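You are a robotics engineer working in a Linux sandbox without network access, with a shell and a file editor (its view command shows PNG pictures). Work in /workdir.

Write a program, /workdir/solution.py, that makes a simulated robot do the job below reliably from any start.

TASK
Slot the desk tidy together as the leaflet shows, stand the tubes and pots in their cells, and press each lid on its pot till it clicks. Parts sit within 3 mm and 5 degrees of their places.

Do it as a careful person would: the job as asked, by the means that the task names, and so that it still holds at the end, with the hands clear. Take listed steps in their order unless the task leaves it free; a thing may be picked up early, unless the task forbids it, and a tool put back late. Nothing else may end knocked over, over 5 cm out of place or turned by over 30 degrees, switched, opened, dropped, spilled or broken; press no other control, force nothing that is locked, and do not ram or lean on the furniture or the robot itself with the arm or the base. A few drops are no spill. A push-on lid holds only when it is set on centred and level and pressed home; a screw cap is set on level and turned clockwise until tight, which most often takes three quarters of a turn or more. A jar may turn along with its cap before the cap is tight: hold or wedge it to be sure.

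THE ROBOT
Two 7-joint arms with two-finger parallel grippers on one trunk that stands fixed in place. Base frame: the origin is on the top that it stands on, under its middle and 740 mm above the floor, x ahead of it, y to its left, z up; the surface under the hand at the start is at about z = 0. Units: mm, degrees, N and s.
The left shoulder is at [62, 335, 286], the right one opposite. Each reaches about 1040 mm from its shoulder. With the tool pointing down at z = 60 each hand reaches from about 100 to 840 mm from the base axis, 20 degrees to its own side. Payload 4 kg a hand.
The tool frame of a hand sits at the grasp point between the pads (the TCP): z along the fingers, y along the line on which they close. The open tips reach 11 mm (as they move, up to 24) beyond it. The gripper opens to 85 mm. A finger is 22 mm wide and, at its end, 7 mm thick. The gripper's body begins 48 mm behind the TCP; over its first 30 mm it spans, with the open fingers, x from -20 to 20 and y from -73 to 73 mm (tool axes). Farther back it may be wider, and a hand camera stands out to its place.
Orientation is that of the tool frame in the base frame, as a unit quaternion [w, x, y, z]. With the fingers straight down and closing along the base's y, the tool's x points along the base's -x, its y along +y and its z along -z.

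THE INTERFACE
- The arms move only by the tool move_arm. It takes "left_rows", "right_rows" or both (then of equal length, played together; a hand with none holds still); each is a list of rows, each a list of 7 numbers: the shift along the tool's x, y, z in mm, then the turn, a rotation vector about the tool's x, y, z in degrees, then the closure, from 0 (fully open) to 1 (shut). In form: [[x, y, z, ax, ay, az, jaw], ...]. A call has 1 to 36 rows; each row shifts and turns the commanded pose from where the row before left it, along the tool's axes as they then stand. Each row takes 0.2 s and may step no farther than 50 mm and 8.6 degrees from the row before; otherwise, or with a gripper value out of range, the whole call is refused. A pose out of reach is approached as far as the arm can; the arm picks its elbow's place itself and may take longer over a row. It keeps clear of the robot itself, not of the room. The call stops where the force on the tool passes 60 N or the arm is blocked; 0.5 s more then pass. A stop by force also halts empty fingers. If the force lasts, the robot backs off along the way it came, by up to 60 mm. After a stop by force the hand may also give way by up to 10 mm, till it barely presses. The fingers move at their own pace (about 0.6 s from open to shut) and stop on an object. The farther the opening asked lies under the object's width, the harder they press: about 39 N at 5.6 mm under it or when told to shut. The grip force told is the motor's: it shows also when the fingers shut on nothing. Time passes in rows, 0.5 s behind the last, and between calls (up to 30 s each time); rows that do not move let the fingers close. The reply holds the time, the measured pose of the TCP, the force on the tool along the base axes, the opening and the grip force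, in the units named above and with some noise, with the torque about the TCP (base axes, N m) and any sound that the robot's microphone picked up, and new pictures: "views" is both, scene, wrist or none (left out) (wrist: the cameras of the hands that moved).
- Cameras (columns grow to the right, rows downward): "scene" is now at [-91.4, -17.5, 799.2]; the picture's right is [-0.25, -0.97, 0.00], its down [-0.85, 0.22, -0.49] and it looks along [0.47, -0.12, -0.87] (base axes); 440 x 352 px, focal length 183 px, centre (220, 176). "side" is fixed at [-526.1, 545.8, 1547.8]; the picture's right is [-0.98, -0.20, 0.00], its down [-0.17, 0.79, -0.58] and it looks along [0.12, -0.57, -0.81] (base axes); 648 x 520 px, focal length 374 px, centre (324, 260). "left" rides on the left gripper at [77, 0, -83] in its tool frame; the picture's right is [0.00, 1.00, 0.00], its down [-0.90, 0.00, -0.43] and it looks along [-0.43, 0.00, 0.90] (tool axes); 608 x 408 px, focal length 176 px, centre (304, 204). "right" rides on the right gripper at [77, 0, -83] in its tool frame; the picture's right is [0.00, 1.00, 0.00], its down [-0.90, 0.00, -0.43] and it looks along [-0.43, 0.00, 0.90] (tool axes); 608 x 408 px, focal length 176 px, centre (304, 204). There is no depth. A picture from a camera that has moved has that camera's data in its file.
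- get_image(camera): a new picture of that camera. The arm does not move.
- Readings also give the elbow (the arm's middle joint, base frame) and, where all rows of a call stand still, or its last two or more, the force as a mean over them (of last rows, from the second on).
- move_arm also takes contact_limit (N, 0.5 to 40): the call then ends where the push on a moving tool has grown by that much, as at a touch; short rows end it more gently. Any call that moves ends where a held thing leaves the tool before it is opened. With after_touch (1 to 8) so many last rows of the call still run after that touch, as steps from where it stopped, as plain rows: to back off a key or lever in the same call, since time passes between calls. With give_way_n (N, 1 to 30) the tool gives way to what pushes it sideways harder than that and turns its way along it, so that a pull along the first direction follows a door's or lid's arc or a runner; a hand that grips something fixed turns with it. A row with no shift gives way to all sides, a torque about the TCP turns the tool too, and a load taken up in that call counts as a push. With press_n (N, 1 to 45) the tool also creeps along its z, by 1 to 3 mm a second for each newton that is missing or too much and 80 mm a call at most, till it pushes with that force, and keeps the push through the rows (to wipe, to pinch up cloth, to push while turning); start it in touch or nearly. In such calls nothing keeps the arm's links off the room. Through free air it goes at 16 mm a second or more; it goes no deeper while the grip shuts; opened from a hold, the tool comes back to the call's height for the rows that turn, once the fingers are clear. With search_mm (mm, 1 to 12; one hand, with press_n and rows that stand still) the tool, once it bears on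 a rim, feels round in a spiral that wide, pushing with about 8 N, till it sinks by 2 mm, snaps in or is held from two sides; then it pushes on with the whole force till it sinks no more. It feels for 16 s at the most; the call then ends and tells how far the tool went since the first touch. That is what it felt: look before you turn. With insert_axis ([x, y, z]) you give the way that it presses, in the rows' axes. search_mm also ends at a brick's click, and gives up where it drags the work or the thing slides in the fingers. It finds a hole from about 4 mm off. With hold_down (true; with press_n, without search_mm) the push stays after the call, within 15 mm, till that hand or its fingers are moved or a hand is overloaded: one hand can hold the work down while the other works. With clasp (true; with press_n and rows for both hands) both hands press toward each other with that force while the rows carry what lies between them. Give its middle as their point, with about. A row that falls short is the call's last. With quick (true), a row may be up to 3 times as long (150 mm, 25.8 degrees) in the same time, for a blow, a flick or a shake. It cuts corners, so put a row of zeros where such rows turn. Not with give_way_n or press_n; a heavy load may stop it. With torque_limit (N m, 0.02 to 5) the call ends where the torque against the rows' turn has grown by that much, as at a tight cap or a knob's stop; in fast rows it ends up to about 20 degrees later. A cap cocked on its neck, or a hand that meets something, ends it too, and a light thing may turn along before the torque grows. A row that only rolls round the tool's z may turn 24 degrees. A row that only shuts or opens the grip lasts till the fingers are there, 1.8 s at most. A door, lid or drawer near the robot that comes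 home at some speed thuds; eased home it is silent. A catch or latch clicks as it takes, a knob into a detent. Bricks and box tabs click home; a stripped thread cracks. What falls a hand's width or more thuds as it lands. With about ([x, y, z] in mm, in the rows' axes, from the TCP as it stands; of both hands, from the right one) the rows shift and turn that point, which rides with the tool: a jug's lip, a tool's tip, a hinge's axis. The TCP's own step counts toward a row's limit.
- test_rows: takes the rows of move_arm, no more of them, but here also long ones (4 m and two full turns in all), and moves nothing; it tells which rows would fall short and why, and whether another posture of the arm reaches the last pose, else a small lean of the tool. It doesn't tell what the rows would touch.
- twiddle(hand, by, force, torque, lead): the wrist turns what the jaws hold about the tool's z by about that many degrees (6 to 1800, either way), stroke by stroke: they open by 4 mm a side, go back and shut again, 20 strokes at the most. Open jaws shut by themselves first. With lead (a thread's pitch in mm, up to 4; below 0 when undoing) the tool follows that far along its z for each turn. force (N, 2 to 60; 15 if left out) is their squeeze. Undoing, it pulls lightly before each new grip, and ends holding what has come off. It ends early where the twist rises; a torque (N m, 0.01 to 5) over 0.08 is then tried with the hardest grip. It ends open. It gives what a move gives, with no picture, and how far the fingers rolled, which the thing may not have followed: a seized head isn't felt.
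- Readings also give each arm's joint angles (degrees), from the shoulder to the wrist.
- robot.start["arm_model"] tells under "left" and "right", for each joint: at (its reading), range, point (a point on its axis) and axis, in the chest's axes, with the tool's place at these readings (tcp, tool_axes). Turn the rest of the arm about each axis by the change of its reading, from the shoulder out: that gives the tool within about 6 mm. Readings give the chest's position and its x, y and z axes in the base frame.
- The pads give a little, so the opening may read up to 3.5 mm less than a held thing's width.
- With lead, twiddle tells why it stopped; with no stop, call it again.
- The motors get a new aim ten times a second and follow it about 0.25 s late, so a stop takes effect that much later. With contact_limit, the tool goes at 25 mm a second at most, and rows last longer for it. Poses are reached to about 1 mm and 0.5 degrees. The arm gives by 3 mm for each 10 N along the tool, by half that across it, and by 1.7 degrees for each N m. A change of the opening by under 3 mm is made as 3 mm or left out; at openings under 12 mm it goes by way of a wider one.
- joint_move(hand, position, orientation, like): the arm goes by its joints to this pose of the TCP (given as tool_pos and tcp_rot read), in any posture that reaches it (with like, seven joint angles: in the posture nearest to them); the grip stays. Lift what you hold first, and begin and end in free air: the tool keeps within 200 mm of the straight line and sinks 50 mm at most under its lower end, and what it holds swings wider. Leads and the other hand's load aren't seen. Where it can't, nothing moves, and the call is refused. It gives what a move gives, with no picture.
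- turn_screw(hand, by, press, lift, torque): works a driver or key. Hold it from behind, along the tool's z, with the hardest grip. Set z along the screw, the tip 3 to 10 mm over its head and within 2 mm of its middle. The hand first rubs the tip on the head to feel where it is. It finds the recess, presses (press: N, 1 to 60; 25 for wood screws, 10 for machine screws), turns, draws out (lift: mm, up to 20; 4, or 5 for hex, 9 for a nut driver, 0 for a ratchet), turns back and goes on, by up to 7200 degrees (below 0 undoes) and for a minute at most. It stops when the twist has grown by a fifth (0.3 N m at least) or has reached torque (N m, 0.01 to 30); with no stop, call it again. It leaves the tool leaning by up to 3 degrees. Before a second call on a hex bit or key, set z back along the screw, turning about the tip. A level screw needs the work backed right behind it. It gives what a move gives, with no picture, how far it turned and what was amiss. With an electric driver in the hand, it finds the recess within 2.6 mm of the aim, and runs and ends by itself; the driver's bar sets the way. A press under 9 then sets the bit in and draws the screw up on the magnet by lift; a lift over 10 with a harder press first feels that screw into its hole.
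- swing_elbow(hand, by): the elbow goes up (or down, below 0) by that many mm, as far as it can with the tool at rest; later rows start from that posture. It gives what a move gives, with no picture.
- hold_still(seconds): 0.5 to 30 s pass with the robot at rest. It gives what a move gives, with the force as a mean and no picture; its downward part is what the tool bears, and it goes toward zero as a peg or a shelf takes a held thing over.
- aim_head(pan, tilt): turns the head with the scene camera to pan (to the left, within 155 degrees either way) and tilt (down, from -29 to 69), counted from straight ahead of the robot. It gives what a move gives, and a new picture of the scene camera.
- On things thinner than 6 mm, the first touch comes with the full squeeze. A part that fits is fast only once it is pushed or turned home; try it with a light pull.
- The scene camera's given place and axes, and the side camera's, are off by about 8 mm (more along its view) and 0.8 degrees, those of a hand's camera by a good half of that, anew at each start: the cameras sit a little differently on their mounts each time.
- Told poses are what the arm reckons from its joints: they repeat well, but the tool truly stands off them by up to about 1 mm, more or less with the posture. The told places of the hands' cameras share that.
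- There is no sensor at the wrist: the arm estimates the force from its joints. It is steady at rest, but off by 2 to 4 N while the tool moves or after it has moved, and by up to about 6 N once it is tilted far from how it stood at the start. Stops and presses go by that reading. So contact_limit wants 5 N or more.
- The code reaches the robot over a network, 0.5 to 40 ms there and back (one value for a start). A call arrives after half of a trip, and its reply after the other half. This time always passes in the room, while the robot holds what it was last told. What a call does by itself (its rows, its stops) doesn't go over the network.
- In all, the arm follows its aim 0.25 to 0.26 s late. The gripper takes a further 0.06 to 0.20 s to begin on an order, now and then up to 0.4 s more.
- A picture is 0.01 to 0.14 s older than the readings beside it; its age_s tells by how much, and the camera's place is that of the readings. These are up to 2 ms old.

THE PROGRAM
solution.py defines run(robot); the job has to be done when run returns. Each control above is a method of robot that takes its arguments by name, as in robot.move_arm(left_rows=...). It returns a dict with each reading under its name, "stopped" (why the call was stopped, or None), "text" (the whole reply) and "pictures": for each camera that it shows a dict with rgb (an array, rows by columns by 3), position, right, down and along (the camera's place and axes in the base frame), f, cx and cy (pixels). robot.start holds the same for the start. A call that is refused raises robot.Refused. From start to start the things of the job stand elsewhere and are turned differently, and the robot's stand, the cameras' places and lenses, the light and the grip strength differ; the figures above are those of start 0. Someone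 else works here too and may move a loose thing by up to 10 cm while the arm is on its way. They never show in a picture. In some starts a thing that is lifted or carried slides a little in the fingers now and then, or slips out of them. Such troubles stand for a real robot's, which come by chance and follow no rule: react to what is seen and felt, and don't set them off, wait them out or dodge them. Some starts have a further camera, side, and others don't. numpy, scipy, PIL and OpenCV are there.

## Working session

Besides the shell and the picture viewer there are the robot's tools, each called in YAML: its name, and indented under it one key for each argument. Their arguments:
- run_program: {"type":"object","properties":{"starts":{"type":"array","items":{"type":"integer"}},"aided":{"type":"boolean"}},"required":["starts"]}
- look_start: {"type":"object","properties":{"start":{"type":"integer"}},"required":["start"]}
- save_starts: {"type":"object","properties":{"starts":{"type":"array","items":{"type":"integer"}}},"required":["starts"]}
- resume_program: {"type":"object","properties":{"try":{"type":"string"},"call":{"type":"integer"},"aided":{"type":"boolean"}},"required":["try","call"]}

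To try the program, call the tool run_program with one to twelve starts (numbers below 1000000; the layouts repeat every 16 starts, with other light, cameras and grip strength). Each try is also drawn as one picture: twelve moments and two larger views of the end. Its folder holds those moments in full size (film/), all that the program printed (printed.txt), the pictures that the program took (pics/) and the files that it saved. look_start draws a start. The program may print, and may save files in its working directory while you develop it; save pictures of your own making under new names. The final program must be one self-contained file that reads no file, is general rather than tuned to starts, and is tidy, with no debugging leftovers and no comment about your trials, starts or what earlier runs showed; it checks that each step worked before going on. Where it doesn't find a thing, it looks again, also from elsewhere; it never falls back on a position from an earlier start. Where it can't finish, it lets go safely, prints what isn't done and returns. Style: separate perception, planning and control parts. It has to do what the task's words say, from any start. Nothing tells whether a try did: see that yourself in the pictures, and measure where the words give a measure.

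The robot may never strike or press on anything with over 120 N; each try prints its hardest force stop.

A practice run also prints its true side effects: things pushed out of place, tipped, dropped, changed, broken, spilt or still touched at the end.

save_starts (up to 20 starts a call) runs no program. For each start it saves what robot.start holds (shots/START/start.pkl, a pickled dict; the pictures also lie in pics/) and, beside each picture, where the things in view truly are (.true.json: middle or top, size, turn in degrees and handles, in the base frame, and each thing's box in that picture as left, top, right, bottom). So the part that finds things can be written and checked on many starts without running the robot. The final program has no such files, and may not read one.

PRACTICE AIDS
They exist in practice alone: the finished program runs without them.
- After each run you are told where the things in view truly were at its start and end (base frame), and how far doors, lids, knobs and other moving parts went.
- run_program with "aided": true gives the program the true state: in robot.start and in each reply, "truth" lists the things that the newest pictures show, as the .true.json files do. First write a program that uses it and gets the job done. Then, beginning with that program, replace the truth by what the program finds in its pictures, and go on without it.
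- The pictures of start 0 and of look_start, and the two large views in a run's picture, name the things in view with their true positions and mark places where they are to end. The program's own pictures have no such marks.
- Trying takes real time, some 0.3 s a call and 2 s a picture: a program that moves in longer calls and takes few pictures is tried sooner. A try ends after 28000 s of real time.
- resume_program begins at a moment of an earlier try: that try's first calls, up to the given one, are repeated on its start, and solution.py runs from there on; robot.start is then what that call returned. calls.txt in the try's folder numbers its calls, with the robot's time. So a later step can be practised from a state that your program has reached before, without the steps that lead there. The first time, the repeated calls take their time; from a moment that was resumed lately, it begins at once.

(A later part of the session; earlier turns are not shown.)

View /workdir/pics/m.png

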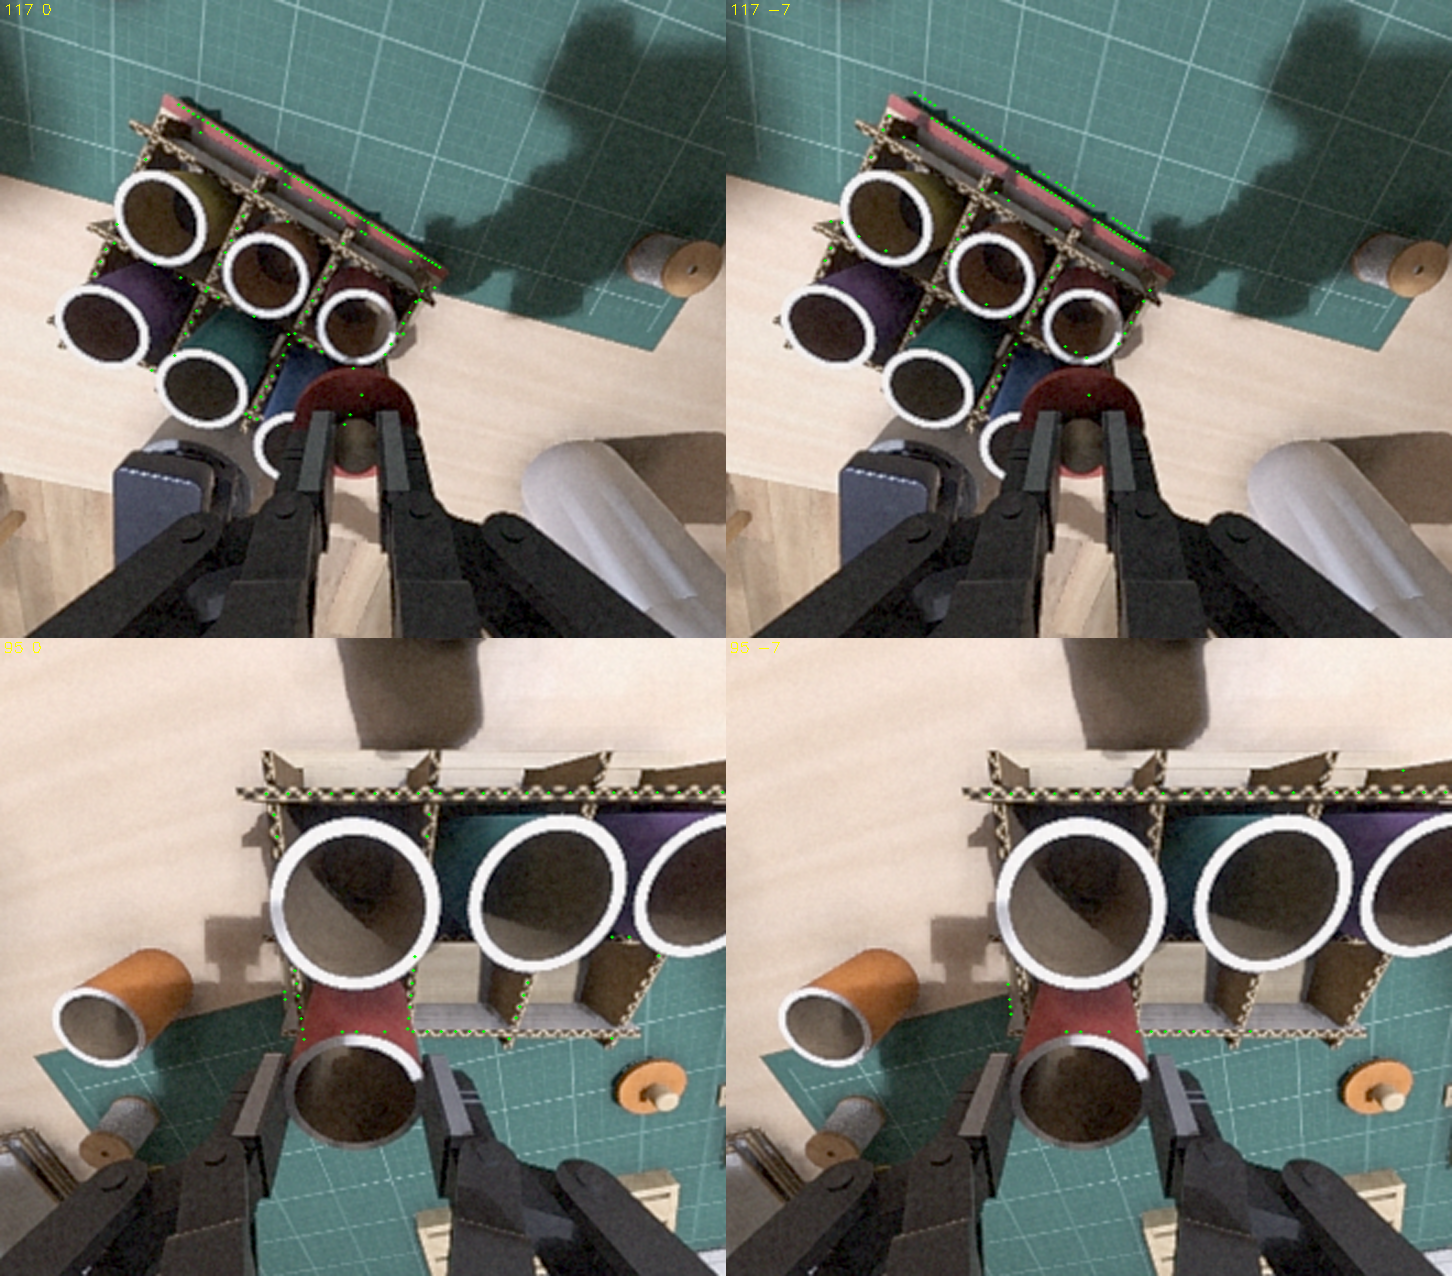

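```bash
cd /workdir/dev; cat ed.py; cat > a.py <<'E'
from dv import *
import sys
NAME={p:p.name.replace(' tube',' pen tube').replace(' pot',' little pot' if p in POTS else ' pot') for p in PARTS}
for p in SLOPING: NAME[p]='sloping panel'
rng=np.random.default_rng(0)
out=[]
for key in [(18,52),(18,43),(18,59),(18,20),(15,44),(15,47),(15,50)]:
    V=views(key); known={}
    for k,v in enumerate(V):
        if not v.truth: continue
        b=[t for t in v.truth if t['name']=='grooved base']
        if not b: continue
        base=level(*b[0]['centre'][:2],0,b[0]['yaw'])
        for p in PARTS:
            for t in v.truth:
                if t['name']==NAME[p]:
                    d=base.local(t['centre'])-p.home.apply(p.middle)
                    if np.linalg.norm(d)<6 and 'hover' not in v.tag and 'seated' not in v.tag: known[p]=p.home if isinstance(p,Panel) else p.home.shifted(d*[1,1,0]+rng.normal(size=3)*[.7,.7,0])
        if 'track' not in v.tag or len(known)<8: continue
        sc=Scene(base=base@level(*rng.normal(size=2),0)); sc.fitted=dict(known)
        bl=[Solid(v.tool.apply(cylinder(22,-10,90 if v.opening>30 else 30)))] if 'hover' in v.tag else []
        r=[]
        for al in (0,-7.6,7.6):
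            f=fit_tidy([v],sc,sc.base@level(0,al,0),bl); r.append((f.share()*min(1,f.count()/60),base.local(f.pose.pos)[1]))
        good=max([s for s,e in r if abs(e)<3.5],default=0); bad=max([s for s,e in r if abs(e)>=3.5],default=0)
        out.append((good,bad))
        if good<.5 or bad>.8*good: print(key,k,len(known),np.round(r,2).tolist())
out=np.array(out); print(len(out),np.percentile(out[:,0],[0,5,50]),np.percentile(out[:,1],[50,95,100]))
E
cd ..; time python3 dev/a.py
cd dev; python3 - <<'E'
from ed import *
sub('25','''    """The base's edges that the fitted panels leave open."""
    edges = SHADED_BASE_EDGES
    for panel in set(SLOPING) & set(scene.fitted):
        edges = edges[(edges.label != GROOVE_EDGE) | (np.abs(edges.points[:, 0] - panel.home.pos[0]) > 5.0)]
    return edges
''','''    """The base's edges that the fitted panels leave open, and the rims of the fitted cups."""
    edges = SHADED_BASE_EDGES
    for part, pose in scene.fitted.items():
        if part in SLOPING:
            edges = edges[(edges.label != GROOVE_EDGE) | (np.abs(edges.points[:, 0] - pose.pos[0]) > 5.0)]
        elif isinstance(part, Cup):
            rim = circle_edge(CUP_BORE, part.height, -1.0, label=RIM_EDGE, count=24)
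            edges += replace(rim, points=rim.points + pose.pos)
    return edges
''')
sub('25','GROOVE_EDGE, SIDE_EDGE, BACK_EDGE, RED_EDGE = range(4)','GROOVE_EDGE, SIDE_EDGE, BACK_EDGE, RED_EDGE, RIM_EDGE = range(5)')
sub('25','blockers = [*blockers, *replace(scene, base=guess).solids()]','blockers = [*blockers, *replace(scene, base=guess.shifted(-2.0 * UP)).solids()]')
E
cd ..; time python3 dev/a.py
```

```text
S='/workdir/dev/src/'
import glob
def sub(f,a,b,n=1):
    f=glob.glob(S+f+'*')[0] if not f.startswith('/') else f
    s=open(f).read(); assert s.count(a)>=1,(f,a); assert n==0 or s.count(a)==1,('many',f,a); open(f,'w').write(s.replace(a,b))
def cut(f,a,b,new=''):
    """replace from the start of a up to (not including) b"""
    f=glob.glob(S+f+'*')[0] if not f.startswith('/') else f
    s=open(f).read(); assert s.count(a)==1,(f,a,s.count(a)); i=s.index(a); j=len(s) if b is None else s.index(b,i+1); open(f,'w').write(s[:i]+new+s[j:])
(18, 52) 109 8 [[0.78, -0.05], [0.65, -8.2], [0.48, 9.6]]
(18, 52) 117 9 [[0.55, 0.58], [0.55, -8.1], [0.44, 9.74]]
(18, 52) 119 9 [[0.5, 0.52], [0.53, -7.89], [0.54, 0.63]]
(18, 52) 121 9 [[0.54, 0.49], [0.56, -8.0], [0.4, 9.63]]
(18, 52) 127 10 [[0.61, 0.03], [0.58, -8.53], [0.37, 9.36]]
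(18, 52) 129 11 [[0.48, -1.14], [0.4, -7.85], [0.36, 9.61]]
(18, 52) 136 11 [[0.49, -0.9], [0.47, -12.17], [0.27, 3.15]]
(18, 43) 108 9 [[0.62, 0.16], [0.5, -9.37], [0.5, 8.96]]
(18, 59) 116 10 [[0.49, -1.55], [0.2, -6.16], [0.23, 5.99]]
(18, 20) 113 8 [[0.78, -1.5], [0.68, -8.09], [0.61, 10.7]]
(18, 20) 114 8 [[0.81, -0.59], [0.67, -8.03], [0.47, 9.58]]
(18, 20) 119 9 [[0.74, 0.5], [0.67, -7.74], [0.42, 12.01]]
(18, 20) 120 9 [[0.73, 0.37], [0.6, -7.38], [0.47, 10.17]]
(18, 20) 124 10 [[0.76, -0.2], [0.67, -8.34], [0.38, 9.69]]
(18, 20) 132 11 [[0.42, -1.15], [0.29, -11.78], [0.14, 6.41]]
(18, 20) 133 11 [[0.45, -1.16], [0.27, -1.26], [0.1, 6.41]]
(18, 20) 134 11 [[0.44, -1.56], [0.34, -12.26], [0.06, 7.6]]
88 [0.42 0.49 0.73] [0.43 0.64 0.68]
(18, 52) 109 8 [[0.77, 0.04], [0.62, -8.22], [0.49, 9.64]]
(18, 52) 121 9 [[0.58, 0.77], [0.47, -7.98], [0.36, 9.56]]
(18, 52) 123 10 [[0.46, -0.27], [0.3, -7.82], [0.29, 9.02]]
(18, 52) 124 10 [[0.47, -0.05], [0.31, -7.81], [0.28, 8.59]]
(18, 43) 113 10 [[0.47, 0.09], [0.3, -8.95], [0.18, 7.16]]
(18, 20) 113 8 [[0.76, -1.3], [0.64, -8.11], [0.58, 10.67]]
(18, 20) 114 8 [[0.76, -0.59], [0.65, -7.96], [0.46, 9.49]]
(18, 20) 119 9 [[0.66, 0.45], [0.55, -7.66], [0.41, 10.01]]
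(18, 20) 132 11 [[0.47, -0.68], [0.17, -7.4], [0.14, 6.34]]
(18, 20) 133 11 [[0.41, -0.77], [0.41, -0.58], [0.11, 8.59]]
(18, 20) 134 11 [[0.48, -1.17], [0.2, -9.05], [0.16, 7.39]]
88 [0.41 0.48 0.67] [0.38 0.55 0.65]
real	0m17.533s
user	0m15.549s
sys	0m1.749s

real	0m18.281s
user	0m17.189s
sys	0m0.885s
```

```bash
cd /workdir; sed -i 's/p.home.apply(p.middle)/p.home.apply([0,0,36.5] if p in SLOPING else p.middle)/; s/len(known)<8/len(known)<2/' dev/a.py; time python3 dev/a.py
```

```text
(18, 52) 29 2 [[0.72, -0.96], [0.6, -8.23], [0.45, 8.44]]
(18, 52) 77 8 [[0.61, -0.97], [0.39, -10.16], [0.51, 4.06]]
(18, 52) 81 8 [[0.43, -1.86], [0.46, -1.64], [0.17, 10.39]]
(18, 52) 95 10 [[0.38, -1.2], [0.31, -5.86], [0.21, 8.78]]
(18, 52) 123 14 [[0.47, -0.4], [0.32, -7.81], [0.3, 8.12]]
(18, 52) 124 14 [[0.48, -0.29], [0.31, -6.58], [0.32, 9.46]]
(18, 52) 136 15 [[0.48, -0.77], [0.36, -5.87], [0.26, 8.0]]
(18, 43) 113 14 [[0.48, -0.51], [0.33, -8.63], [0.16, 8.41]]
(18, 59) 104 12 [[0.56, -1.31], [0.49, -4.71], [0.41, 7.41]]
(18, 20) 43 2 [[0.83, -0.01], [0.67, -7.68], [0.4, 8.15]]
(18, 20) 45 3 [[0.8, -0.99], [0.67, -8.62], [0.36, 7.12]]
(18, 20) 49 3 [[0.68, -1.06], [0.64, -7.93], [0.32, 9.19]]
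(18, 20) 50 3 [[0.62, -0.26], [0.56, -7.57], [0.14, 10.01]]
(18, 20) 52 4 [[0.56, -2.15], [0.61, -9.48], [0.14, 4.71]]
(18, 20) 53 4 [[0.53, -1.51], [0.59, -8.48], [0.59, -8.49]]
(18, 20) 54 4 [[0.64, -1.52], [0.69, -8.36], [0.18, 3.68]]
(18, 20) 55 4 [[0.66, -1.74], [0.61, -8.93], [0.07, 11.23]]
(18, 20) 56 4 [[0.73, -1.87], [0.61, -9.01], [0.26, 11.24]]
(18, 20) 66 5 [[0.63, -2.15], [0.52, -9.22], [0.09, 7.09]]
(18, 20) 71 5 [[0.67, -2.25], [0.54, -9.5], [0.18, 2.59]]
(18, 20) 77 6 [[0.66, -0.78], [0.57, -7.11], [0.65, -0.71]]
(18, 20) 78 6 [[0.65, -0.02], [0.55, -8.07], [0.19, 7.47]]
(18, 20) 80 7 [[0.6, -0.62], [0.53, -7.64], [0.29, 8.86]]
(18, 20) 102 10 [[0.49, -1.0], [0.35, -5.55], [0.16, 7.84]]
(18, 20) 108 11 [[0.44, -0.53], [0.35, -8.75], [0.22, 7.46]]
(18, 20) 113 12 [[0.78, -1.32], [0.67, -8.07], [0.54, 10.55]]
(18, 20) 114 12 [[0.8, -0.46], [0.66, -7.96], [0.49, 9.5]]
(18, 20) 120 13 [[0.65, 0.44], [0.53, -7.28], [0.37, 10.14]]
(18, 20) 132 15 [[0.48, -1.09], [0.34, -10.8], [0.24, 6.16]]
(18, 20) 134 15 [[0.44, -0.28], [0.27, -12.04], [0.19, 7.67]]
234 [0.38 0.52 0.74] [0.41 0.61 0.71]
real	0m46.107s
user	0m44.510s
sys	0m0.986s
```

```bash
cd /workdir/dev; python3 - <<'E'
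from ed import *
sub('25','''def front_redness(views, base):
    """How much redder the views show the base's front edge than its back edge."""
    def redness(v):
        points = base.apply([[u, v, BASE_TOP] for u in np.arange(-90.0, 91.0, 6.0)])
        colours = np.concatenate([view.colours(points) for view in views]) + 12.0
        return np.median(np.log(colours) @ REDNESS) if len(colours) else 0.0

    return redness(-FRONT_STRIPE) - redness(FRONT_STRIPE)
''','''def redness(views, base, v, blockers=()):
    """How red the views show a line across the base's top; 0 where it is hidden."""
    points = base.apply([[u, v, BASE_TOP] for u in np.arange(-90.0, 91.0, 6.0)])
    colours = np.concatenate([view.colours(points, blockers) for view in views]) + 12.0
    return np.median(np.log(colours) @ REDNESS) if len(colours) > 5 else 0.0


def front_redness(views, base):
    """How much redder the views show the base's front edge than its back edge."""
    return redness(views, base, -FRONT_STRIPE) - redness(views, base, FRONT_STRIPE)
''')
E
cd ..; python3 - <<'E'
s=open('dev/a.py').read()
s=s.replace("r.append((f.share()*min(1,f.count()/60),base.local(f.pose.pos)[1]))","rd=redness([v],f.pose,-72,bl+replace(sc,base=f.pose).solids()); RD.append((rd,base.local(f.pose.pos)[1])); r.append((f.share()*min(1,f.count()/60)*(1+0.8*np.clip(rd,0,.4)),base.local(f.pose.pos)[1]))")
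s=s.replace("out=[]","out=[];RD=[]")
s+="""RD=np.array(RD); RD=RD[RD[:,0]!=0]
for m in (abs(RD[:,1])<3,RD[:,1]<-5,RD[:,1]>5): print(m.sum(),np.percentile(RD[m,0],[0,5,25,50,75,95,100]))
"""
open('dev/a.py','w').write(s)
E
time python3 dev/a.py
```

```text
(18, 52) 77 8 [[0.61, -0.97], [0.39, -10.16], [0.51, 4.06]]
(18, 52) 81 8 [[0.43, -1.86], [0.46, -1.64], [0.17, 10.39]]
(18, 52) 95 10 [[0.38, -1.2], [0.31, -5.86], [0.21, 8.78]]
(18, 52) 136 15 [[0.48, -0.77], [0.36, -5.87], [0.26, 8.0]]
(18, 43) 113 14 [[0.48, -0.51], [0.33, -8.63], [0.16, 8.41]]
(18, 59) 104 12 [[0.56, -1.31], [0.49, -4.71], [0.41, 7.41]]
(18, 20) 52 4 [[0.73, -2.15], [0.61, -9.48], [0.16, 4.71]]
(18, 20) 53 4 [[0.7, -1.51], [0.59, -8.48], [0.59, -8.49]]
(18, 20) 54 4 [[0.84, -1.52], [0.69, -8.36], [0.2, 3.68]]
(18, 20) 102 10 [[0.49, -1.0], [0.35, -5.55], [0.16, 7.84]]
(18, 20) 108 11 [[0.44, -0.53], [0.35, -8.75], [0.22, 7.46]]
(18, 20) 132 15 [[0.48, -1.09], [0.34, -10.8], [0.24, 6.16]]
(18, 20) 134 15 [[0.44, -0.28], [0.27, -12.04], [0.19, 7.67]]
234 [0.38 0.55 0.92] [0.42 0.62 0.8 ]
221 [0.22 0.59 0.65 0.69 0.75 0.82 0.85]
135 [-0.4  -0.38 -0.36 -0.34 -0.28 -0.19  0.06]
141 [0.05 0.1  0.13 0.17 0.2  0.24 0.4 ]
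real	0m48.695s
user	0m46.989s
sys	0m0.971s
```

```bash
cd /workdir/dev; python3 - <<'E'
from ed import *
cut('25','def likeliest_tidy','def find_tidy','''def tidy_likelihood(fit, views, blockers):
    """How well edges and red stripe bear a pose of the base out."""
    stripe = np.clip(redness(views, fit.pose, -FRONT_STRIPE, blockers), 0.0, 0.6)
    return fit.share() * min(1.0, fit.count() / 60) * (1.0 + 0.7 * stripe)


def follow_tidy(views, scene, blockers=()):
    """The base's pose about where it was; along the grooves, one side of the red stripe may pass for the other."""
    fits = [fit_tidy(views, scene, scene.base @ level(0.0, along, 0.0), blockers) for along in (0.0, -7.0, 7.0)]
    return max(fits, key=lambda fit: tidy_likelihood(fit, views, [*blockers, *scene.solids()]) - 0.01 * apart(fit.pose, scene.base))


''')
cut('25','    fit = likeliest_tidy(views, scene, [fit_tidy',None,'''    fits = [fit_tidy(views, scene, place, blockers, (6, 4, 3, 2)) for _, place in places]
    best = max(fits, key=lambda fit: tidy_likelihood(fit, views, blockers))
    return follow_tidy(views, replace(scene, base=best.pose), blockers)


''')
cut('50','''        if fit.share() < 0.45:
            fit = find_tidy''','''            scene.base = fit_tidy(views''','''        if fit.share() < 0.42:
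            moved = find_tidy(views, scene, blockers)
            note('refound', self, moved)
            fit = moved if moved.share() > max(0.45, fit.share() + 0.12) else fit
        if fit.share() > 0.33 and fit.count() > 25 and apart(fit.pose, scene.base) >= trifle:
''')
E
cd ..; cat > dev/b.py <<'E'
exec(open('/workdir/dev/a.py').read().split("        r=[]")[0].replace("[(18,52),(18,43),(18,59),(18,20),(15,44),(15,47),(15,50)]","[(18,52),(18,43),(18,20)]")+'''
        if k%3: continue
        import time; t0=time.time()
        sc.base=base@level(*rng.uniform(-70,70,2),0,rng.uniform(-20,20))
        f=follow_tidy([v],sc,bl); g=find_tidy([v],sc,bl); e=base.local(g.pose.pos)[:2]
        ok=np.linalg.norm(e)<3.5 and f.share()<.42 and g.share()>max(.45,f.share()+.12); out.append(ok)
        if not ok: print(key,k,len(known),round(f.share(),2),round(g.share(),2),g.count(),e,round(time.time()-t0,1))
print(np.mean(out),len(out))
''')
E
time python3 dev/b.py
```

```text
(18, 52) 51 4 0.49 0.84 182 [ 1.98 -0.84] 0.9
(18, 52) 81 8 0.18 0.28 76 [  2.16 117.39] 1.3
(18, 52) 129 15 0.21 0.25 76 [ 6.27 26.31] 1.9
(18, 52) 135 15 0.22 0.45 113 [17.99 -1.29] 1.9
(18, 52) 138 15 0.2 0.43 107 [17.94 -1.25] 2.0
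(18, 43) 90 10 0.44 0.74 161 [-0.09  0.18] 1.7
(18, 20) 84 7 0.28 0.31 77 [ -0.26 102.37] 1.5
(18, 20) 90 8 0.24 0.25 66 [-38.23 116.19] 1.5
(18, 20) 96 9 0.53 0.62 167 [ 0.22 -1.65] 1.6
(18, 20) 108 11 0.07 0.44 98 [ 0.1  -0.25] 1.9
(18, 20) 129 15 0.46 0.69 215 [ 0.34 -1.17] 2.0
(18, 20) 132 15 0.25 0.25 62 [  68.16 -100.74] 1.8
(18, 20) 135 15 0.15 0.23 53 [-80.72 -31.33] 1.9
0.7758620689655172 58
real	1m31.610s
user	1m30.190s
sys	0m1.005s
```

```bash
cd /workdir; cat > dev/b.py <<'E'
import glob,re,numpy as np
n=0
for d in sorted(glob.glob('runs/01*')):
    try: L=open(d+'/log.txt').read().split('\n')
    except: continue
    n+=1
    f={}
    for l in L:
        m=re.search(r'(found|confirm) ((?:purple|teal|blue|red|orange|yellow) (?:tube|pot lid|pot)) ([\d.]+) \[\s*([-\d.]+)\s+([-\d.]+)',l)
        if m:
            p=np.array([float(m[4]),float(m[5])])
            if m[2] in f and np.linalg.norm(p-f[m[2]])>5: print(d,m[2],f[m[2]],p,l[:80])
            f[m[2]]=p
        m=re.search(r'(track|refound) s([\d.]+).*moved \[\s*([-\d.]+)\s+([-\d.]+)',l)
        if m and (np.hypot(float(m[3]),float(m[4]))>10): print(d,l[:120])
print(n)
E
python3 dev/b.py
```

```text
runs/014_start40 orange pot lid [420.8 303.9] [505.2 380.7] 645 v114   confirm orange pot lid 0.05 [505.2 380.7] err[-85.2 -72.7   0. ] tilt
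runs/014_start40 orange pot lid [505.2 380.7] [421.8 308.6] 657 v118   confirm orange pot lid 0.58 [421.8 308.6] err[-1.8 -0.6  0. ] tilt0
runs/014_start40 orange pot lid [421.8 308.6] [408.4 234.3] 664 v119   confirm orange pot lid 0.43 [408.4 234.3] err[11.6 73.7  0. ] tilt0
runs/014_start40 orange pot lid [408.4 234.3] [421.1 309.8] 668 v120   confirm orange pot lid 0.54 [421.1 309.8] err[-1.1 -1.8  0. ] tilt0
runs/014_start40 orange pot lid [421.3 309.2] [476.8 362.8] 683 v123   confirm orange pot lid 0.08 [476.8 362.8] err[-56.8 -54.8   0. ] tilt
runs/014_start40 orange pot lid [476.8 362.8] [421.3 309.8] 688 v124   confirm orange pot lid 0.50 [421.3 309.8] err[-1.3 -1.8  0. ] tilt0
runs/014_start40 orange pot lid [421.3 309.8] [509.  368.1] 691 v125   confirm orange pot lid 0.10 [509.  368.1] err[-89.  -60.1   0. ] tilt
runs/014_start41 red pot lid [114.9  -1.6] [184.9 -72.5] 555 v110   confirm red pot lid 0.64 [184.9 -72.5] err[ 0.1 -0.5  0. ] tilt0
runs/018_start52 622 v95   refound s0.37 n59 fl5 moved [ 32.6 134. ] berr[ -32.6 -132.3] -0.1 held err[-0.7  0.1  0.8] tilt1
24
```

```bash
cd /workdir/dev; cat sy.py; python3 - <<'E'
from ed import *
cut('35','def plan_standing_up','def straight','''def plan_standing_up(part, places, scene, arms):
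    """How to grip a fallen cup or lid across its width and set it down at one of the places, turned as far up as can be."""
    pose, points = scene.loose[part], obstacles(part, scene, arms)
    toward_top, width = bearing(pose.rot[:, 2]), 2 * CUP_RADIUS
    centres = pose.apply([part.filling().mean(0), *[(part.height - 16.0) * UP] * isinstance(part, Cup)])
    here, *there = (np.r_[near(points, spot), floor(scene, spot, 150.0, 10.0)] for spot in (centres[0], *places))
    grips = [(pose_cost(arm, tool, width + 11.0, here) + 10.0 - deep, arm, tool, lean)
             for arm, centre, lean, side, deep in itertools.product(arms, centres, range(-15, 61, 15), (1, -1), (10.0, 4.0))
             for tool in [pointing_down(centre, toward_top + 90.0 + 90.0 * side, side * lean)
                          @ level(0.0, 0.0, deep - tip_reach(width))]]
    best = Pinch(None, None, width, None, 2 * CRAMPED)
    for (cost, arm, tool, lean), end_lean in itertools.product(sorted(grips, key=first), (45.0, 60.0, 75.0)):
        turned = min(pose.tilt, lean + end_lean)
        cost += 0.2 * end_lean + 1.5 * (pose.tilt - turned)
        for (place, things), spin in itertools.product(zip(places, there), range(0, 360, 20)) if cost < best.cost else []:
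            axes = about_z(spin) @ turn(about_z(toward_top) @ [0.0, -turned, 0.0]) @ pose.rot
            goal = Pose(place - (part.corners() @ axes.T)[:, 2].min() * UP, axes)
            total = cost + pose_cost(arm, goal @ pose.inverse() @ tool, width + 9.0, things)
            if total < best.cost:
                best = Pinch(arm, tool, width, goal, total)
    return best if best.arm else None


''')
cut('50','''    def stand_up(self, part):''','''    def take(self, part):''','''    def stand_up(self, part):
        """Stands a fallen cup or lid up again, where it or a fitted part stood before."""
        scene = self.scene
        places = [pose.pos * [1, 1, 0] for other, pose in self.stands.items() if other is part or other in scene.fitted]
        pinch = plan_standing_up(part, [*places[-3:], scene.loose[part].apply(part.middle) * [1, 1, 0]], scene, self.arms)
        note('standing up', part, pinch)
        if not pinch:
            raise Stuck(f"the {part.name} lies out of the fingers' reach")
        if self.pinch(part, pinch):
            self.set_down(pinch.goal)
            self.search_for(part, pinch.goal.pos)

''')
E
cat > a.py <<'E'
from sy import *
import time
rng=np.random.default_rng(1)
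for lay in range(16):
    sc,arms=setup(lay); stands=dict(sc.loose)
    for part in (TUBES[lay%3],POTS[lay%3],LIDS[lay%2]):
        if part not in stands: continue
        sc.fitted={p:p.home for p in PARTS[:PARTS.index(part)]}; sc.loose={p:q for p,q in stands.items() if p not in sc.fitted}
        for _ in range(50):
            yaw=rng.uniform(0,360); tilt=145 if part in LIDS else 90
            R=about_z(yaw)@turn([0,tilt,0]); q=Pose(stands[part].pos*[1,1,0]+np.r_[rng.normal(size=2)*25,0]+R[:,2]*[20,20,0],R); q=q.shifted(-q.apply(part.corners())[:,2].min()*UP)
            ob=np.r_[obstacles(part,sc,arms),np.concatenate([np.linspace(t[[1,3,7,5]],t[[3,7,5,1]],12).reshape(-1,3) for t in sc.trays()])]
            if KDTree(ob[:,:2]).query(q.apply(part.filling())[:,:2])[0].min()>8: break
        sc.loose[part]=q
        places=[p.pos*[1,1,0] for o,p in stands.items() if (o is part or o in sc.fitted) and not isinstance(o,Panel)]
        t0=time.time(); p=plan_standing_up(part,[*places[-3:],q.apply(part.middle)*[1,1,0]],sc,arms)
        if p: end=p.goal@q.inverse()@p.tool
        print(lay,part.name,q.pos.round(),round(yaw),p and f'{p.arm.side} c{p.cost:.0f} lean{180-p.tool.tilt:.0f} end{180-end.tilt:.0f} resid{p.goal.tilt:.0f} j7 {p.arm.posture(p.tool)[6]:.0f} {p.arm.posture(end)[4:].round()} roll{p.arm.roll(end):.0f}',f'{time.time()-t0:.0f}s')
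E
cd ..; python3 dev/a.py
```

```text
from dv import *
def setup(s):
    st=pickle.load(open(f'/workdir/shots/{s}/start.pkl','rb')); rb=types.SimpleNamespace(start=st); arms=[Arm(rb,'right'),Arm(rb,'left')]
    T=truth(s); b=T['grooved base']; sc=Scene(level(*b['centre'][:2],0,b['yaw']))
    ys=T['medium slotted panel']['centre'][1]; sc.racks={RACKS[0]:level(355,ys+212,0,-90),RACKS[1]:level(470,ys,0)}
    for p in PARTS:
        n=p.name.replace(' tube',' pen tube').replace(' pot',' little pot' if p in POTS else ' pot')
        if isinstance(p,Panel): sc.loose[p]=sc.seat(p)
        elif n in T: sc.loose[p]=level(*T[n]['centre'][:2],0)
    return sc,arms
0 purple tube [ 152. -243.   22.] 342 left c37 lean15 end75 resid0 j7 -46 [-69. -73.   5.] roll-67 1s
0 red pot [ 201. -360.   22.] 298 right c18 lean45 end45 resid0 j7 -4 [ 88. -45.   2.] roll89 0s
0 red pot lid [205. 139.  25.] 10 right c106 lean45 end45 resid55 j7 148 [-39.  68. -28.] roll-55 2s
1 teal tube [ 145. -222.   22.] 119 left c20 lean15 end75 resid0 j7 135 [  73.   88. -129.] roll-99 0s
1 orange pot [160.   5.  22.] 163 left c71 lean15 end75 resid30 j7 148 [ 84. -66. -39.] roll70 2s
1 orange pot lid [573. 244.  25.] 73 left c153 lean15 end45 resid85 j7 120 [31. 76. 27.] roll45 1s
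2 blue tube [ 520. -265.   22.] 101 left c15 lean45 end45 resid0 j7 -38 [-47.  74. -64.] roll-83 1s
2 yellow pot [ 219. -209.   22.] 346 left c21 lean15 end75 resid0 j7 -44 [ 83. -68. -32.] roll73 1s
2 red pot lid [ 89. 133.  25.] 100 right c152 lean0 end60 resid85 j7 13 [-37.  95. 150.] roll136 0s
3 purple tube [ 568. -285.   22.] 221 right c46 lean0 end75 resid15 j7 -141 [-53.  99. 147.] roll125 0s
3 red pot [ 136. -229.   22.] 190 left c166 lean15 end60 resid45 j7 -76 [85. 53. 49.] roll113 0s
3 orange pot lid [223.  65.  25.] 231 left c154 lean0 end60 resid85 j7 70 [-55.  82. 139.] roll110 1s
4 teal tube [ 457. -288.   22.] 295 right c16 lean45 end45 resid0 j7 -26 [-82. -43.  13.] roll-73 0s
4 orange pot [ 191. -212.   22.] 69 left c31 lean15 end75 resid0 j7 -114 [ 56. -77.   3.] roll57 1s
4 red pot lid [142. 213.  25.] 29 left c91 lean45 end60 resid40 j7 4 [-50.  87. 141.] roll118 1s
5 blue tube [ 524. -356.   22.] 316 right c17 lean30 end60 resid0 j7 -24 [ 76. -59.  -3.] roll75 0s
5 yellow pot [ 228. -286.   22.] 3 right c16 lean45 end45 resid0 j7 -2 [ 88. -45.  -3.] roll86 0s
5 orange pot lid [584. 207.  25.] 301 left c171 lean0 end45 resid100 j7 -134 [-47.  70. -51.] roll-77 0s
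6 purple tube [ 352. -181.   22.] 152 left c49 lean0 end75 resid15 j7 145 [ 79. -73. -11.] roll76 1s
6 red pot [ 224. -239.   22.] 242 left c49 lean0 end75 resid15 j7 41 [ 50. -74.  -1.] roll49 1s
6 red pot lid [ 29. 160.  25.] 319 right c104 lean45 end45 resid55 j7 -11 [-5. 76. -4.] roll-7 1s
7 teal tube [ 449. -360.   22.] 277 right c16 lean45 end45 resid0 j7 -25 [ 84. -45.  -3.] roll82 0s
7 orange pot [149. -53.  22.] 23 left c22 lean15 end75 resid0 j7 -54 [-85. -74.  12.] roll-82 1s
7 orange pot lid [152. 163.  25.] 135 right c147 lean0 end60 resid85 j7 55 [ 83. -61.  12.] roll89 0s
8 blue tube [ 500. -318.   22.] 228 right c15 lean45 end45 resid0 j7 -1 [ 8. 90.  8.] roll11 0s
8 yellow pot [ 308. -288.   22.] 235 right c23 lean60 end30 resid0 j7 -149 [31. 64. 48.] roll66 0s
8 red pot lid [184. 241.  25.] 228 right c107 lean30 end60 resid55 j7 64 [-87. -58.  15.] roll-79 1s
9 purple tube [ 406. -245.   22.] 161 left c168 lean0 end60 resid30 j7 135 [-61.  78. 130.] roll100 1s
9 red pot [ 219. -235.   22.] 73 left c32 lean15 end75 resid0 j7 -121 [-71.  90. 127.] roll102 1s
9 orange pot lid [463. 101.  25.] 113 left c158 lean15 end60 resid70 j7 -101 [-89.  50. 132.] roll63 1s
10 teal tube [ 421. -284.   22.] 279 right c18 lean45 end45 resid0 j7 -22 [-40.  69. 148.] roll122 0s
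10 orange pot [ 264. -214.   22.] 215 left c42 lean0 end75 resid15 j7 71 [-60. 103. 134.] roll119 0s
10 red pot lid [160.  82.  25.] 180 right c89 lean45 end60 resid40 j7 23 [ 76. -63.  17.] roll84 2s
11 blue tube [ 568. -367.   22.] 283 right c15 lean45 end45 resid0 j7 -38 [ 65. -39. -16.] roll53 1s
11 yellow pot [ 482. -346.   22.] 189 right c23 lean15 end75 resid0 j7 128 [ 89. -75.  14.] roll93 1s
11 orange pot lid [540.  77.  25.] 45 left c148 lean15 end45 resid85 j7 126 [ -90.  -20. -111.] roll152 1s
12 purple tube [ 362. -265.   22.] 250 right c43 lean15 end75 resid0 j7 148 [-44.  79.  -4.] roll-45 0s
12 red pot [ 157. -167.   22.] 142 left c21 lean15 end75 resid0 j7 97 [-81. -56.  52.] roll-58 1s
12 red pot lid [ 124. -102.   25.] 356 left c126 lean30 end45 resid70 j7 144 [41. 65. 29.] roll58 2s
13 teal tube [ 230. -146.   22.] 231 left c42 lean0 end75 resid15 j7 54 [-85. -72.  23.] roll-79 0s
13 orange pot [161. 106.  22.] 159 right c15 lean45 end45 resid0 j7 31 [-85. -43.  14.] roll-74 1s
13 orange pot lid [478. 295.  25.] 6 left c107 lean30 end60 resid55 j7 -6 [ 84. -60.   9.] roll89 1s
14 blue tube [ 252. -248.   22.] 227 left c136 lean15 end75 resid30 j7 71 [-90.  69. 133.] roll75 0s
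14 yellow pot [ 408. -340.   22.] 10 right c20 lean30 end60 resid0 j7 5 [ 89. -59.  15.] roll97 0s
14 red pot lid [157.  35.  25.] 172 right c145 lean15 end45 resid85 j7 -127 [26. 64. 14.] roll34 2s
15 purple tube [149. -18.  22.] 202 right c91 lean15 end60 resid45 j7 -28 [-9. 91. -5.] roll-10 1s
15 red pot [ 266. -195.   22.] 218 left c42 lean15 end60 resid15 j7 55 [ 50. -35. -28.] roll31 1s
15 orange pot lid [462. 102.  25.] 194 right c124 lean30 end45 resid70 j7 -112 [-57.  56. -37.] roll-82 1s
```

```bash
cd /workdir; dev/build.sh dev/rec.py dev/drops.py
```

```text
2402 solution.py
```

run_program:
  starts: [60,61,62,63]
  aided: true

```text
start 60: the program ran to its end; ended at 1198 s after 734 calls; force stops 0; side effects: none; picture: runs/019_start60/film.png
truly, at the start (base frame, mm): grooved base middle [313.0, -84.0, 8.0], turned -89.0 degrees; sloping panel middle [355.0, 163.0, 43.0], turned -90.0 degrees; sloping panel middle [355.0, 129.0, 43.0], turned -90.0 degrees; sloping panel middle [355.0, 95.0, 43.0], turned -90.0 degrees; sloping panel middle [355.0, 61.0, 43.0], turned -90.0 degrees; low slotted panel middle [436.0, -100.0, 23.0], turned -90.0 degrees; medium slotted panel middle [470.0, -100.0, 30.0], turned -90.0 degrees; tall slotted panel middle [504.0, -100.0, 37.0], turned -90.0 degrees; blue pen tube middle [525.0, -404.0, 56.0], turned -66.0 degrees; teal pen tube middle [425.0, -320.0, 50.0], turned -115.0 degrees; purple pen tube middle [375.0, -231.0, 44.0], turned 68.0 degrees; red little pot middle [155.0, -196.0, 31.0], turned 124.0 degrees; orange little pot middle [244.0, -246.0, 31.0], turned 39.0 degrees; yellow little pot middle [180.0, -395.0, 31.0], turned -66.0 degrees; red pot lid middle [107.0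, -86.0, 13.0], turned -58.0 degrees; orange pot lid middle [611.0, 173.0, 13.0], turned 156.0 degrees
truly, at the end (base frame, mm): grooved base middle [314.0, -84.0, 8.0], turned -89.0 degrees; sloping panel middle [312.0, -1.0, 44.0], turned -89.0 degrees; sloping panel middle [313.0, -57.0, 44.0], turned -89.0 degrees; sloping panel middle [314.0, -113.0, 44.0], turned -89.0 degrees; sloping panel middle [315.0, -169.0, 44.0], turned -89.0 degrees; low slotted panel middle [434.0, -100.0, 23.0], turned -90.0 degrees; medium slotted panel middle [313.0, -85.0, 39.0], turned 91.0 degrees; tall slotted panel middle [370.0, -84.0, 46.0], turned -89.0 degrees; blue pen tube middle [525.0, -404.0, 56.0], turned -66.0 degrees; teal pen tube middle [425.0, -320.0, 50.0], turned -115.0 degrees; purple pen tube middle [375.0, -231.0, 44.0], turned 68.0 degrees; red little pot middle [155.0, -196.0, 31.0], turned 124.0 degrees; orange little pot middle [244.0, -246.0, 31.0], turned 39.0 degrees; yellow little pot middle [180.0, -395.0, 31.0], turned -66.0 degrees; red pot lid middle [107.0, -86.0, 13.0], turned -58.0 degrees; orange pot lid middle [611.0, 173.0, 13.0], turned 156.0 degrees
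Not finished: the low slotted panel lies out of the fingers' reach.  Not fitted: low slotted panel
time 1198.0 views 191

start 61: the program ran to its end; ended at 1393 s after 652 calls; force stops 0; side effects: none; picture: runs/019_start61/film.png
truly, at the start (base frame, mm): grooved base middle [283.0, 14.0, 8.0], turned -90.0 degrees; sloping panel middle [355.0, 263.0, 43.0], turned -90.0 degrees; sloping panel middle [355.0, 229.0, 43.0], turned -90.0 degrees; sloping panel middle [355.0, 195.0, 43.0], turned -90.0 degrees; sloping panel middle [355.0, 161.0, 43.0], turned -90.0 degrees; low slotted panel middle [436.0, 0.0, 23.0], turned -90.0 degrees; medium slotted panel middle [470.0, 0.0, 30.0], turned -90.0 degrees; tall slotted panel middle [504.0, 0.0, 37.0], turned -90.0 degrees; blue pen tube middle [470.0, -197.0, 56.0], turned -111.0 degrees; teal pen tube middle [244.0, -133.0, 50.0], turned -137.0 degrees; purple pen tube middle [375.0, -231.0, 44.0], turned 90.0 degrees; red little pot middle [527.0, -282.0, 31.0], turned 36.0 degrees; orange little pot middle [147.0, 87.0, 31.0], turned 47.0 degrees; yellow little pot middle [107.0, -113.0, 31.0], turned -146.0 degrees; red pot lid middle [166.0, 176.0, 13.0], turned -65.0 degrees; orange pot lid middle [490.0, 222.0, 13.0], turned 177.0 degrees
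truly, at the end (base frame, mm): grooved base middle [284.0, 15.0, 8.0], turned -90.0 degrees; sloping panel middle [286.0, 98.0, 44.0], turned -90.0 degrees; sloping panel middle [332.0, 159.0, 42.0], turned -84.0 degrees; sloping panel middle [353.0, 198.0, 43.0], turned -90.0 degrees; sloping panel middle [355.0, 145.0, 44.0], turned -90.0 degrees; low slotted panel middle [436.0, 0.0, 23.0], turned -90.0 degrees; medium slotted panel middle [470.0, 0.0, 30.0], turned -90.0 degrees; tall slotted panel middle [504.0, 0.0, 37.0], turned -90.0 degrees; blue pen tube middle [470.0, -197.0, 56.0], turned -111.0 degrees; teal pen tube middle [244.0, -133.0, 50.0], turned -137.0 degrees; purple pen tube middle [375.0, -231.0, 44.0], turned 90.0 degrees; red little pot middle [527.0, -282.0, 31.0], turned 36.0 degrees; orange little pot middle [147.0, 87.0, 31.0], turned 47.0 degrees; yellow little pot middle [107.0, -113.0, 31.0], turned -146.0 degrees; red pot lid middle [166.0, 176.0, 13.0], turned -65.0 degrees; orange pot lid middle [490.0, 222.0, 13.0], turned 177.0 degrees
Not finished: the sloping panel 2 was not found.  Not fitted: sloping panel 2, sloping panel 3, sloping panel 4, tall slotted panel, medium slotted panel, low slotted panel
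time 1393.2 views 198

start 62: the program ran to its end; ended at 595 s after 283 calls; force stops 2, the hardest at 63 N; side effects: none; picture: runs/019_start62/film.png
truly, at the start (base frame, mm): grooved base middle [309.0, -80.0, 8.0], turned -87.0 degrees; sloping panel middle [355.0, 163.0, 43.0], turned -90.0 degrees; sloping panel middle [355.0, 129.0, 43.0], turned -90.0 degrees; sloping panel middle [355.0, 95.0, 43.0], turned -90.0 degrees; sloping panel middle [355.0, 61.0, 43.0], turned -90.0 degrees; low slotted panel middle [436.0, -100.0, 23.0], turned -90.0 degrees; medium slotted panel middle [470.0, -100.0, 30.0], turned -90.0 degrees; tall slotted panel middle [504.0, -100.0, 37.0], turned -90.0 degrees; blue pen tube middle [305.0, -238.0, 56.0], turned -35.0 degrees; teal pen tube middle [450.0, -419.0, 50.0], turned -161.0 degrees; purple pen tube middle [449.0, -302.0, 44.0], turned -118.0 degrees; red little pot middle [259.0, -322.0, 31.0], turned -110.0 degrees; orange little pot middle [146.0, -148.0, 31.0], turned 96.0 degrees; yellow little pot middle [358.0, -367.0, 31.0], turned 124.0 degrees; red pot lid middle [167.0, 74.0, 13.0], turned 160.0 degrees; orange pot lid middle [483.0, 56.0, 13.0], turned 19.0 degrees
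truly, at the end (base frame, mm): grooved base middle [309.0, -80.0, 8.0], turned -87.0 degrees; sloping panel middle [328.0, 96.0, 52.0], turned -89.0 degrees; sloping panel middle [355.0, 129.0, 43.0], turned -90.0 degrees; sloping panel middle [355.0, 92.0, 43.0], turned -90.0 degrees; sloping panel middle [355.0, 61.0, 43.0], turned -90.0 degrees; low slotted panel middle [436.0, -100.0, 23.0], turned -90.0 degrees; medium slotted panel middle [470.0, -100.0, 30.0], turned -90.0 degrees; tall slotted panel middle [504.0, -100.0, 37.0], turned -90.0 degrees; blue pen tube middle [305.0, -238.0, 56.0], turned -35.0 degrees; teal pen tube middle [450.0, -419.0, 50.0], turned -161.0 degrees; purple pen tube middle [449.0, -302.0, 44.0], turned -118.0 degrees; red little pot middle [259.0, -322.0, 31.0], turned -110.0 degrees; orange little pot middle [146.0, -148.0, 31.0], turned 96.0 degrees; yellow little pot middle [358.0, -367.0, 31.0], turned 124.0 degrees; red pot lid middle [167.0, 74.0, 13.0], turned 160.0 degrees; orange pot lid middle [483.0, 56.0, 13.0], turned 19.0 degrees
Not finished: the right arm didn't get through (stopped in row 2 (right hand): the force on the tool passed its limit at 60 N (the readings are from after the stop); the commanded pose is now the measured one).  Not fitted: sloping panel 1, sloping panel 2, sloping panel 3, sloping panel 4, tall slotted panel, medium slotted panel, low slotted panel
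time 595.2 views 86

start 63: the program ran to its end; ended at 581 s after 306 calls; force stops 0; side effects: none; picture: runs/019_start63/film.png
truly, at the start (base frame, mm): grooved base middle [299.0, -38.0, 8.0], turned -88.0 degrees; sloping panel middle [355.0, 213.0, 43.0], turned -90.0 degrees; sloping panel middle [355.0, 179.0, 43.0], turned -90.0 degrees; sloping panel middle [355.0, 145.0, 43.0], turned -90.0 degrees; sloping panel middle [355.0, 111.0, 43.0], turned -90.0 degrees; low slotted panel middle [436.0, -50.0, 23.0], turned -90.0 degrees; medium slotted panel middle [470.0, -50.0, 30.0], turned -90.0 degrees; tall slotted panel middle [504.0, -50.0, 37.0], turned -90.0 degrees; blue pen tube middle [433.0, -235.0, 56.0], turned -96.0 degrees; teal pen tube middle [439.0, -364.0, 50.0], turned -179.0 degrees; purple pen tube middle [163.0, -24.0, 44.0], turned -173.0 degrees; red little pot middle [236.0, -233.0, 31.0], turned -99.0 degrees; orange little pot middle [308.0, -198.0, 31.0], turned -32.0 degrees; yellow little pot middle [574.0, -318.0, 31.0], turned -42.0 degrees; red pot lid middle [146.0, 187.0, 13.0], turned 56.0 degrees; orange pot lid middle [481.0, 92.0, 13.0], turned -6.0 degrees
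truly, at the end (base frame, mm): grooved base middle [300.0, -38.0, 8.0], turned -88.0 degrees; sloping panel middle [297.0, 47.0, 44.0], turned -88.0 degrees; sloping panel middle [356.0, 162.0, 44.0], turned -90.0 degrees; sloping panel middle [355.0, 141.0, 42.0], turned -90.0 degrees; sloping panel middle [355.0, 111.0, 43.0], turned -90.0 degrees; low slotted panel middle [436.0, -50.0, 23.0], turned -90.0 degrees; medium slotted panel middle [470.0, -50.0, 30.0], turned -90.0 degrees; tall slotted panel middle [504.0, -50.0, 37.0], turned -90.0 degrees; blue pen tube middle [433.0, -235.0, 56.0], turned -96.0 degrees; teal pen tube middle [439.0, -364.0, 50.0], turned -179.0 degrees; purple pen tube middle [163.0, -24.0, 44.0], turned -173.0 degrees; red little pot middle [236.0, -233.0, 31.0], turned -99.0 degrees; orange little pot middle [308.0, -198.0, 31.0], turned -32.0 degrees; yellow little pot middle [574.0, -318.0, 31.0], turned -42.0 degrees; red pot lid middle [146.0, 187.0, 13.0], turned 56.0 degrees; orange pot lid middle [481.0, 92.0, 13.0], turned -6.0 degrees
Not finished: the sloping panel 2 could not be taken.  Not fitted: sloping panel 2, sloping panel 3, sloping panel 4, tall slotted panel, medium slotted panel, low slotted panel
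time 581.3 views 79
```

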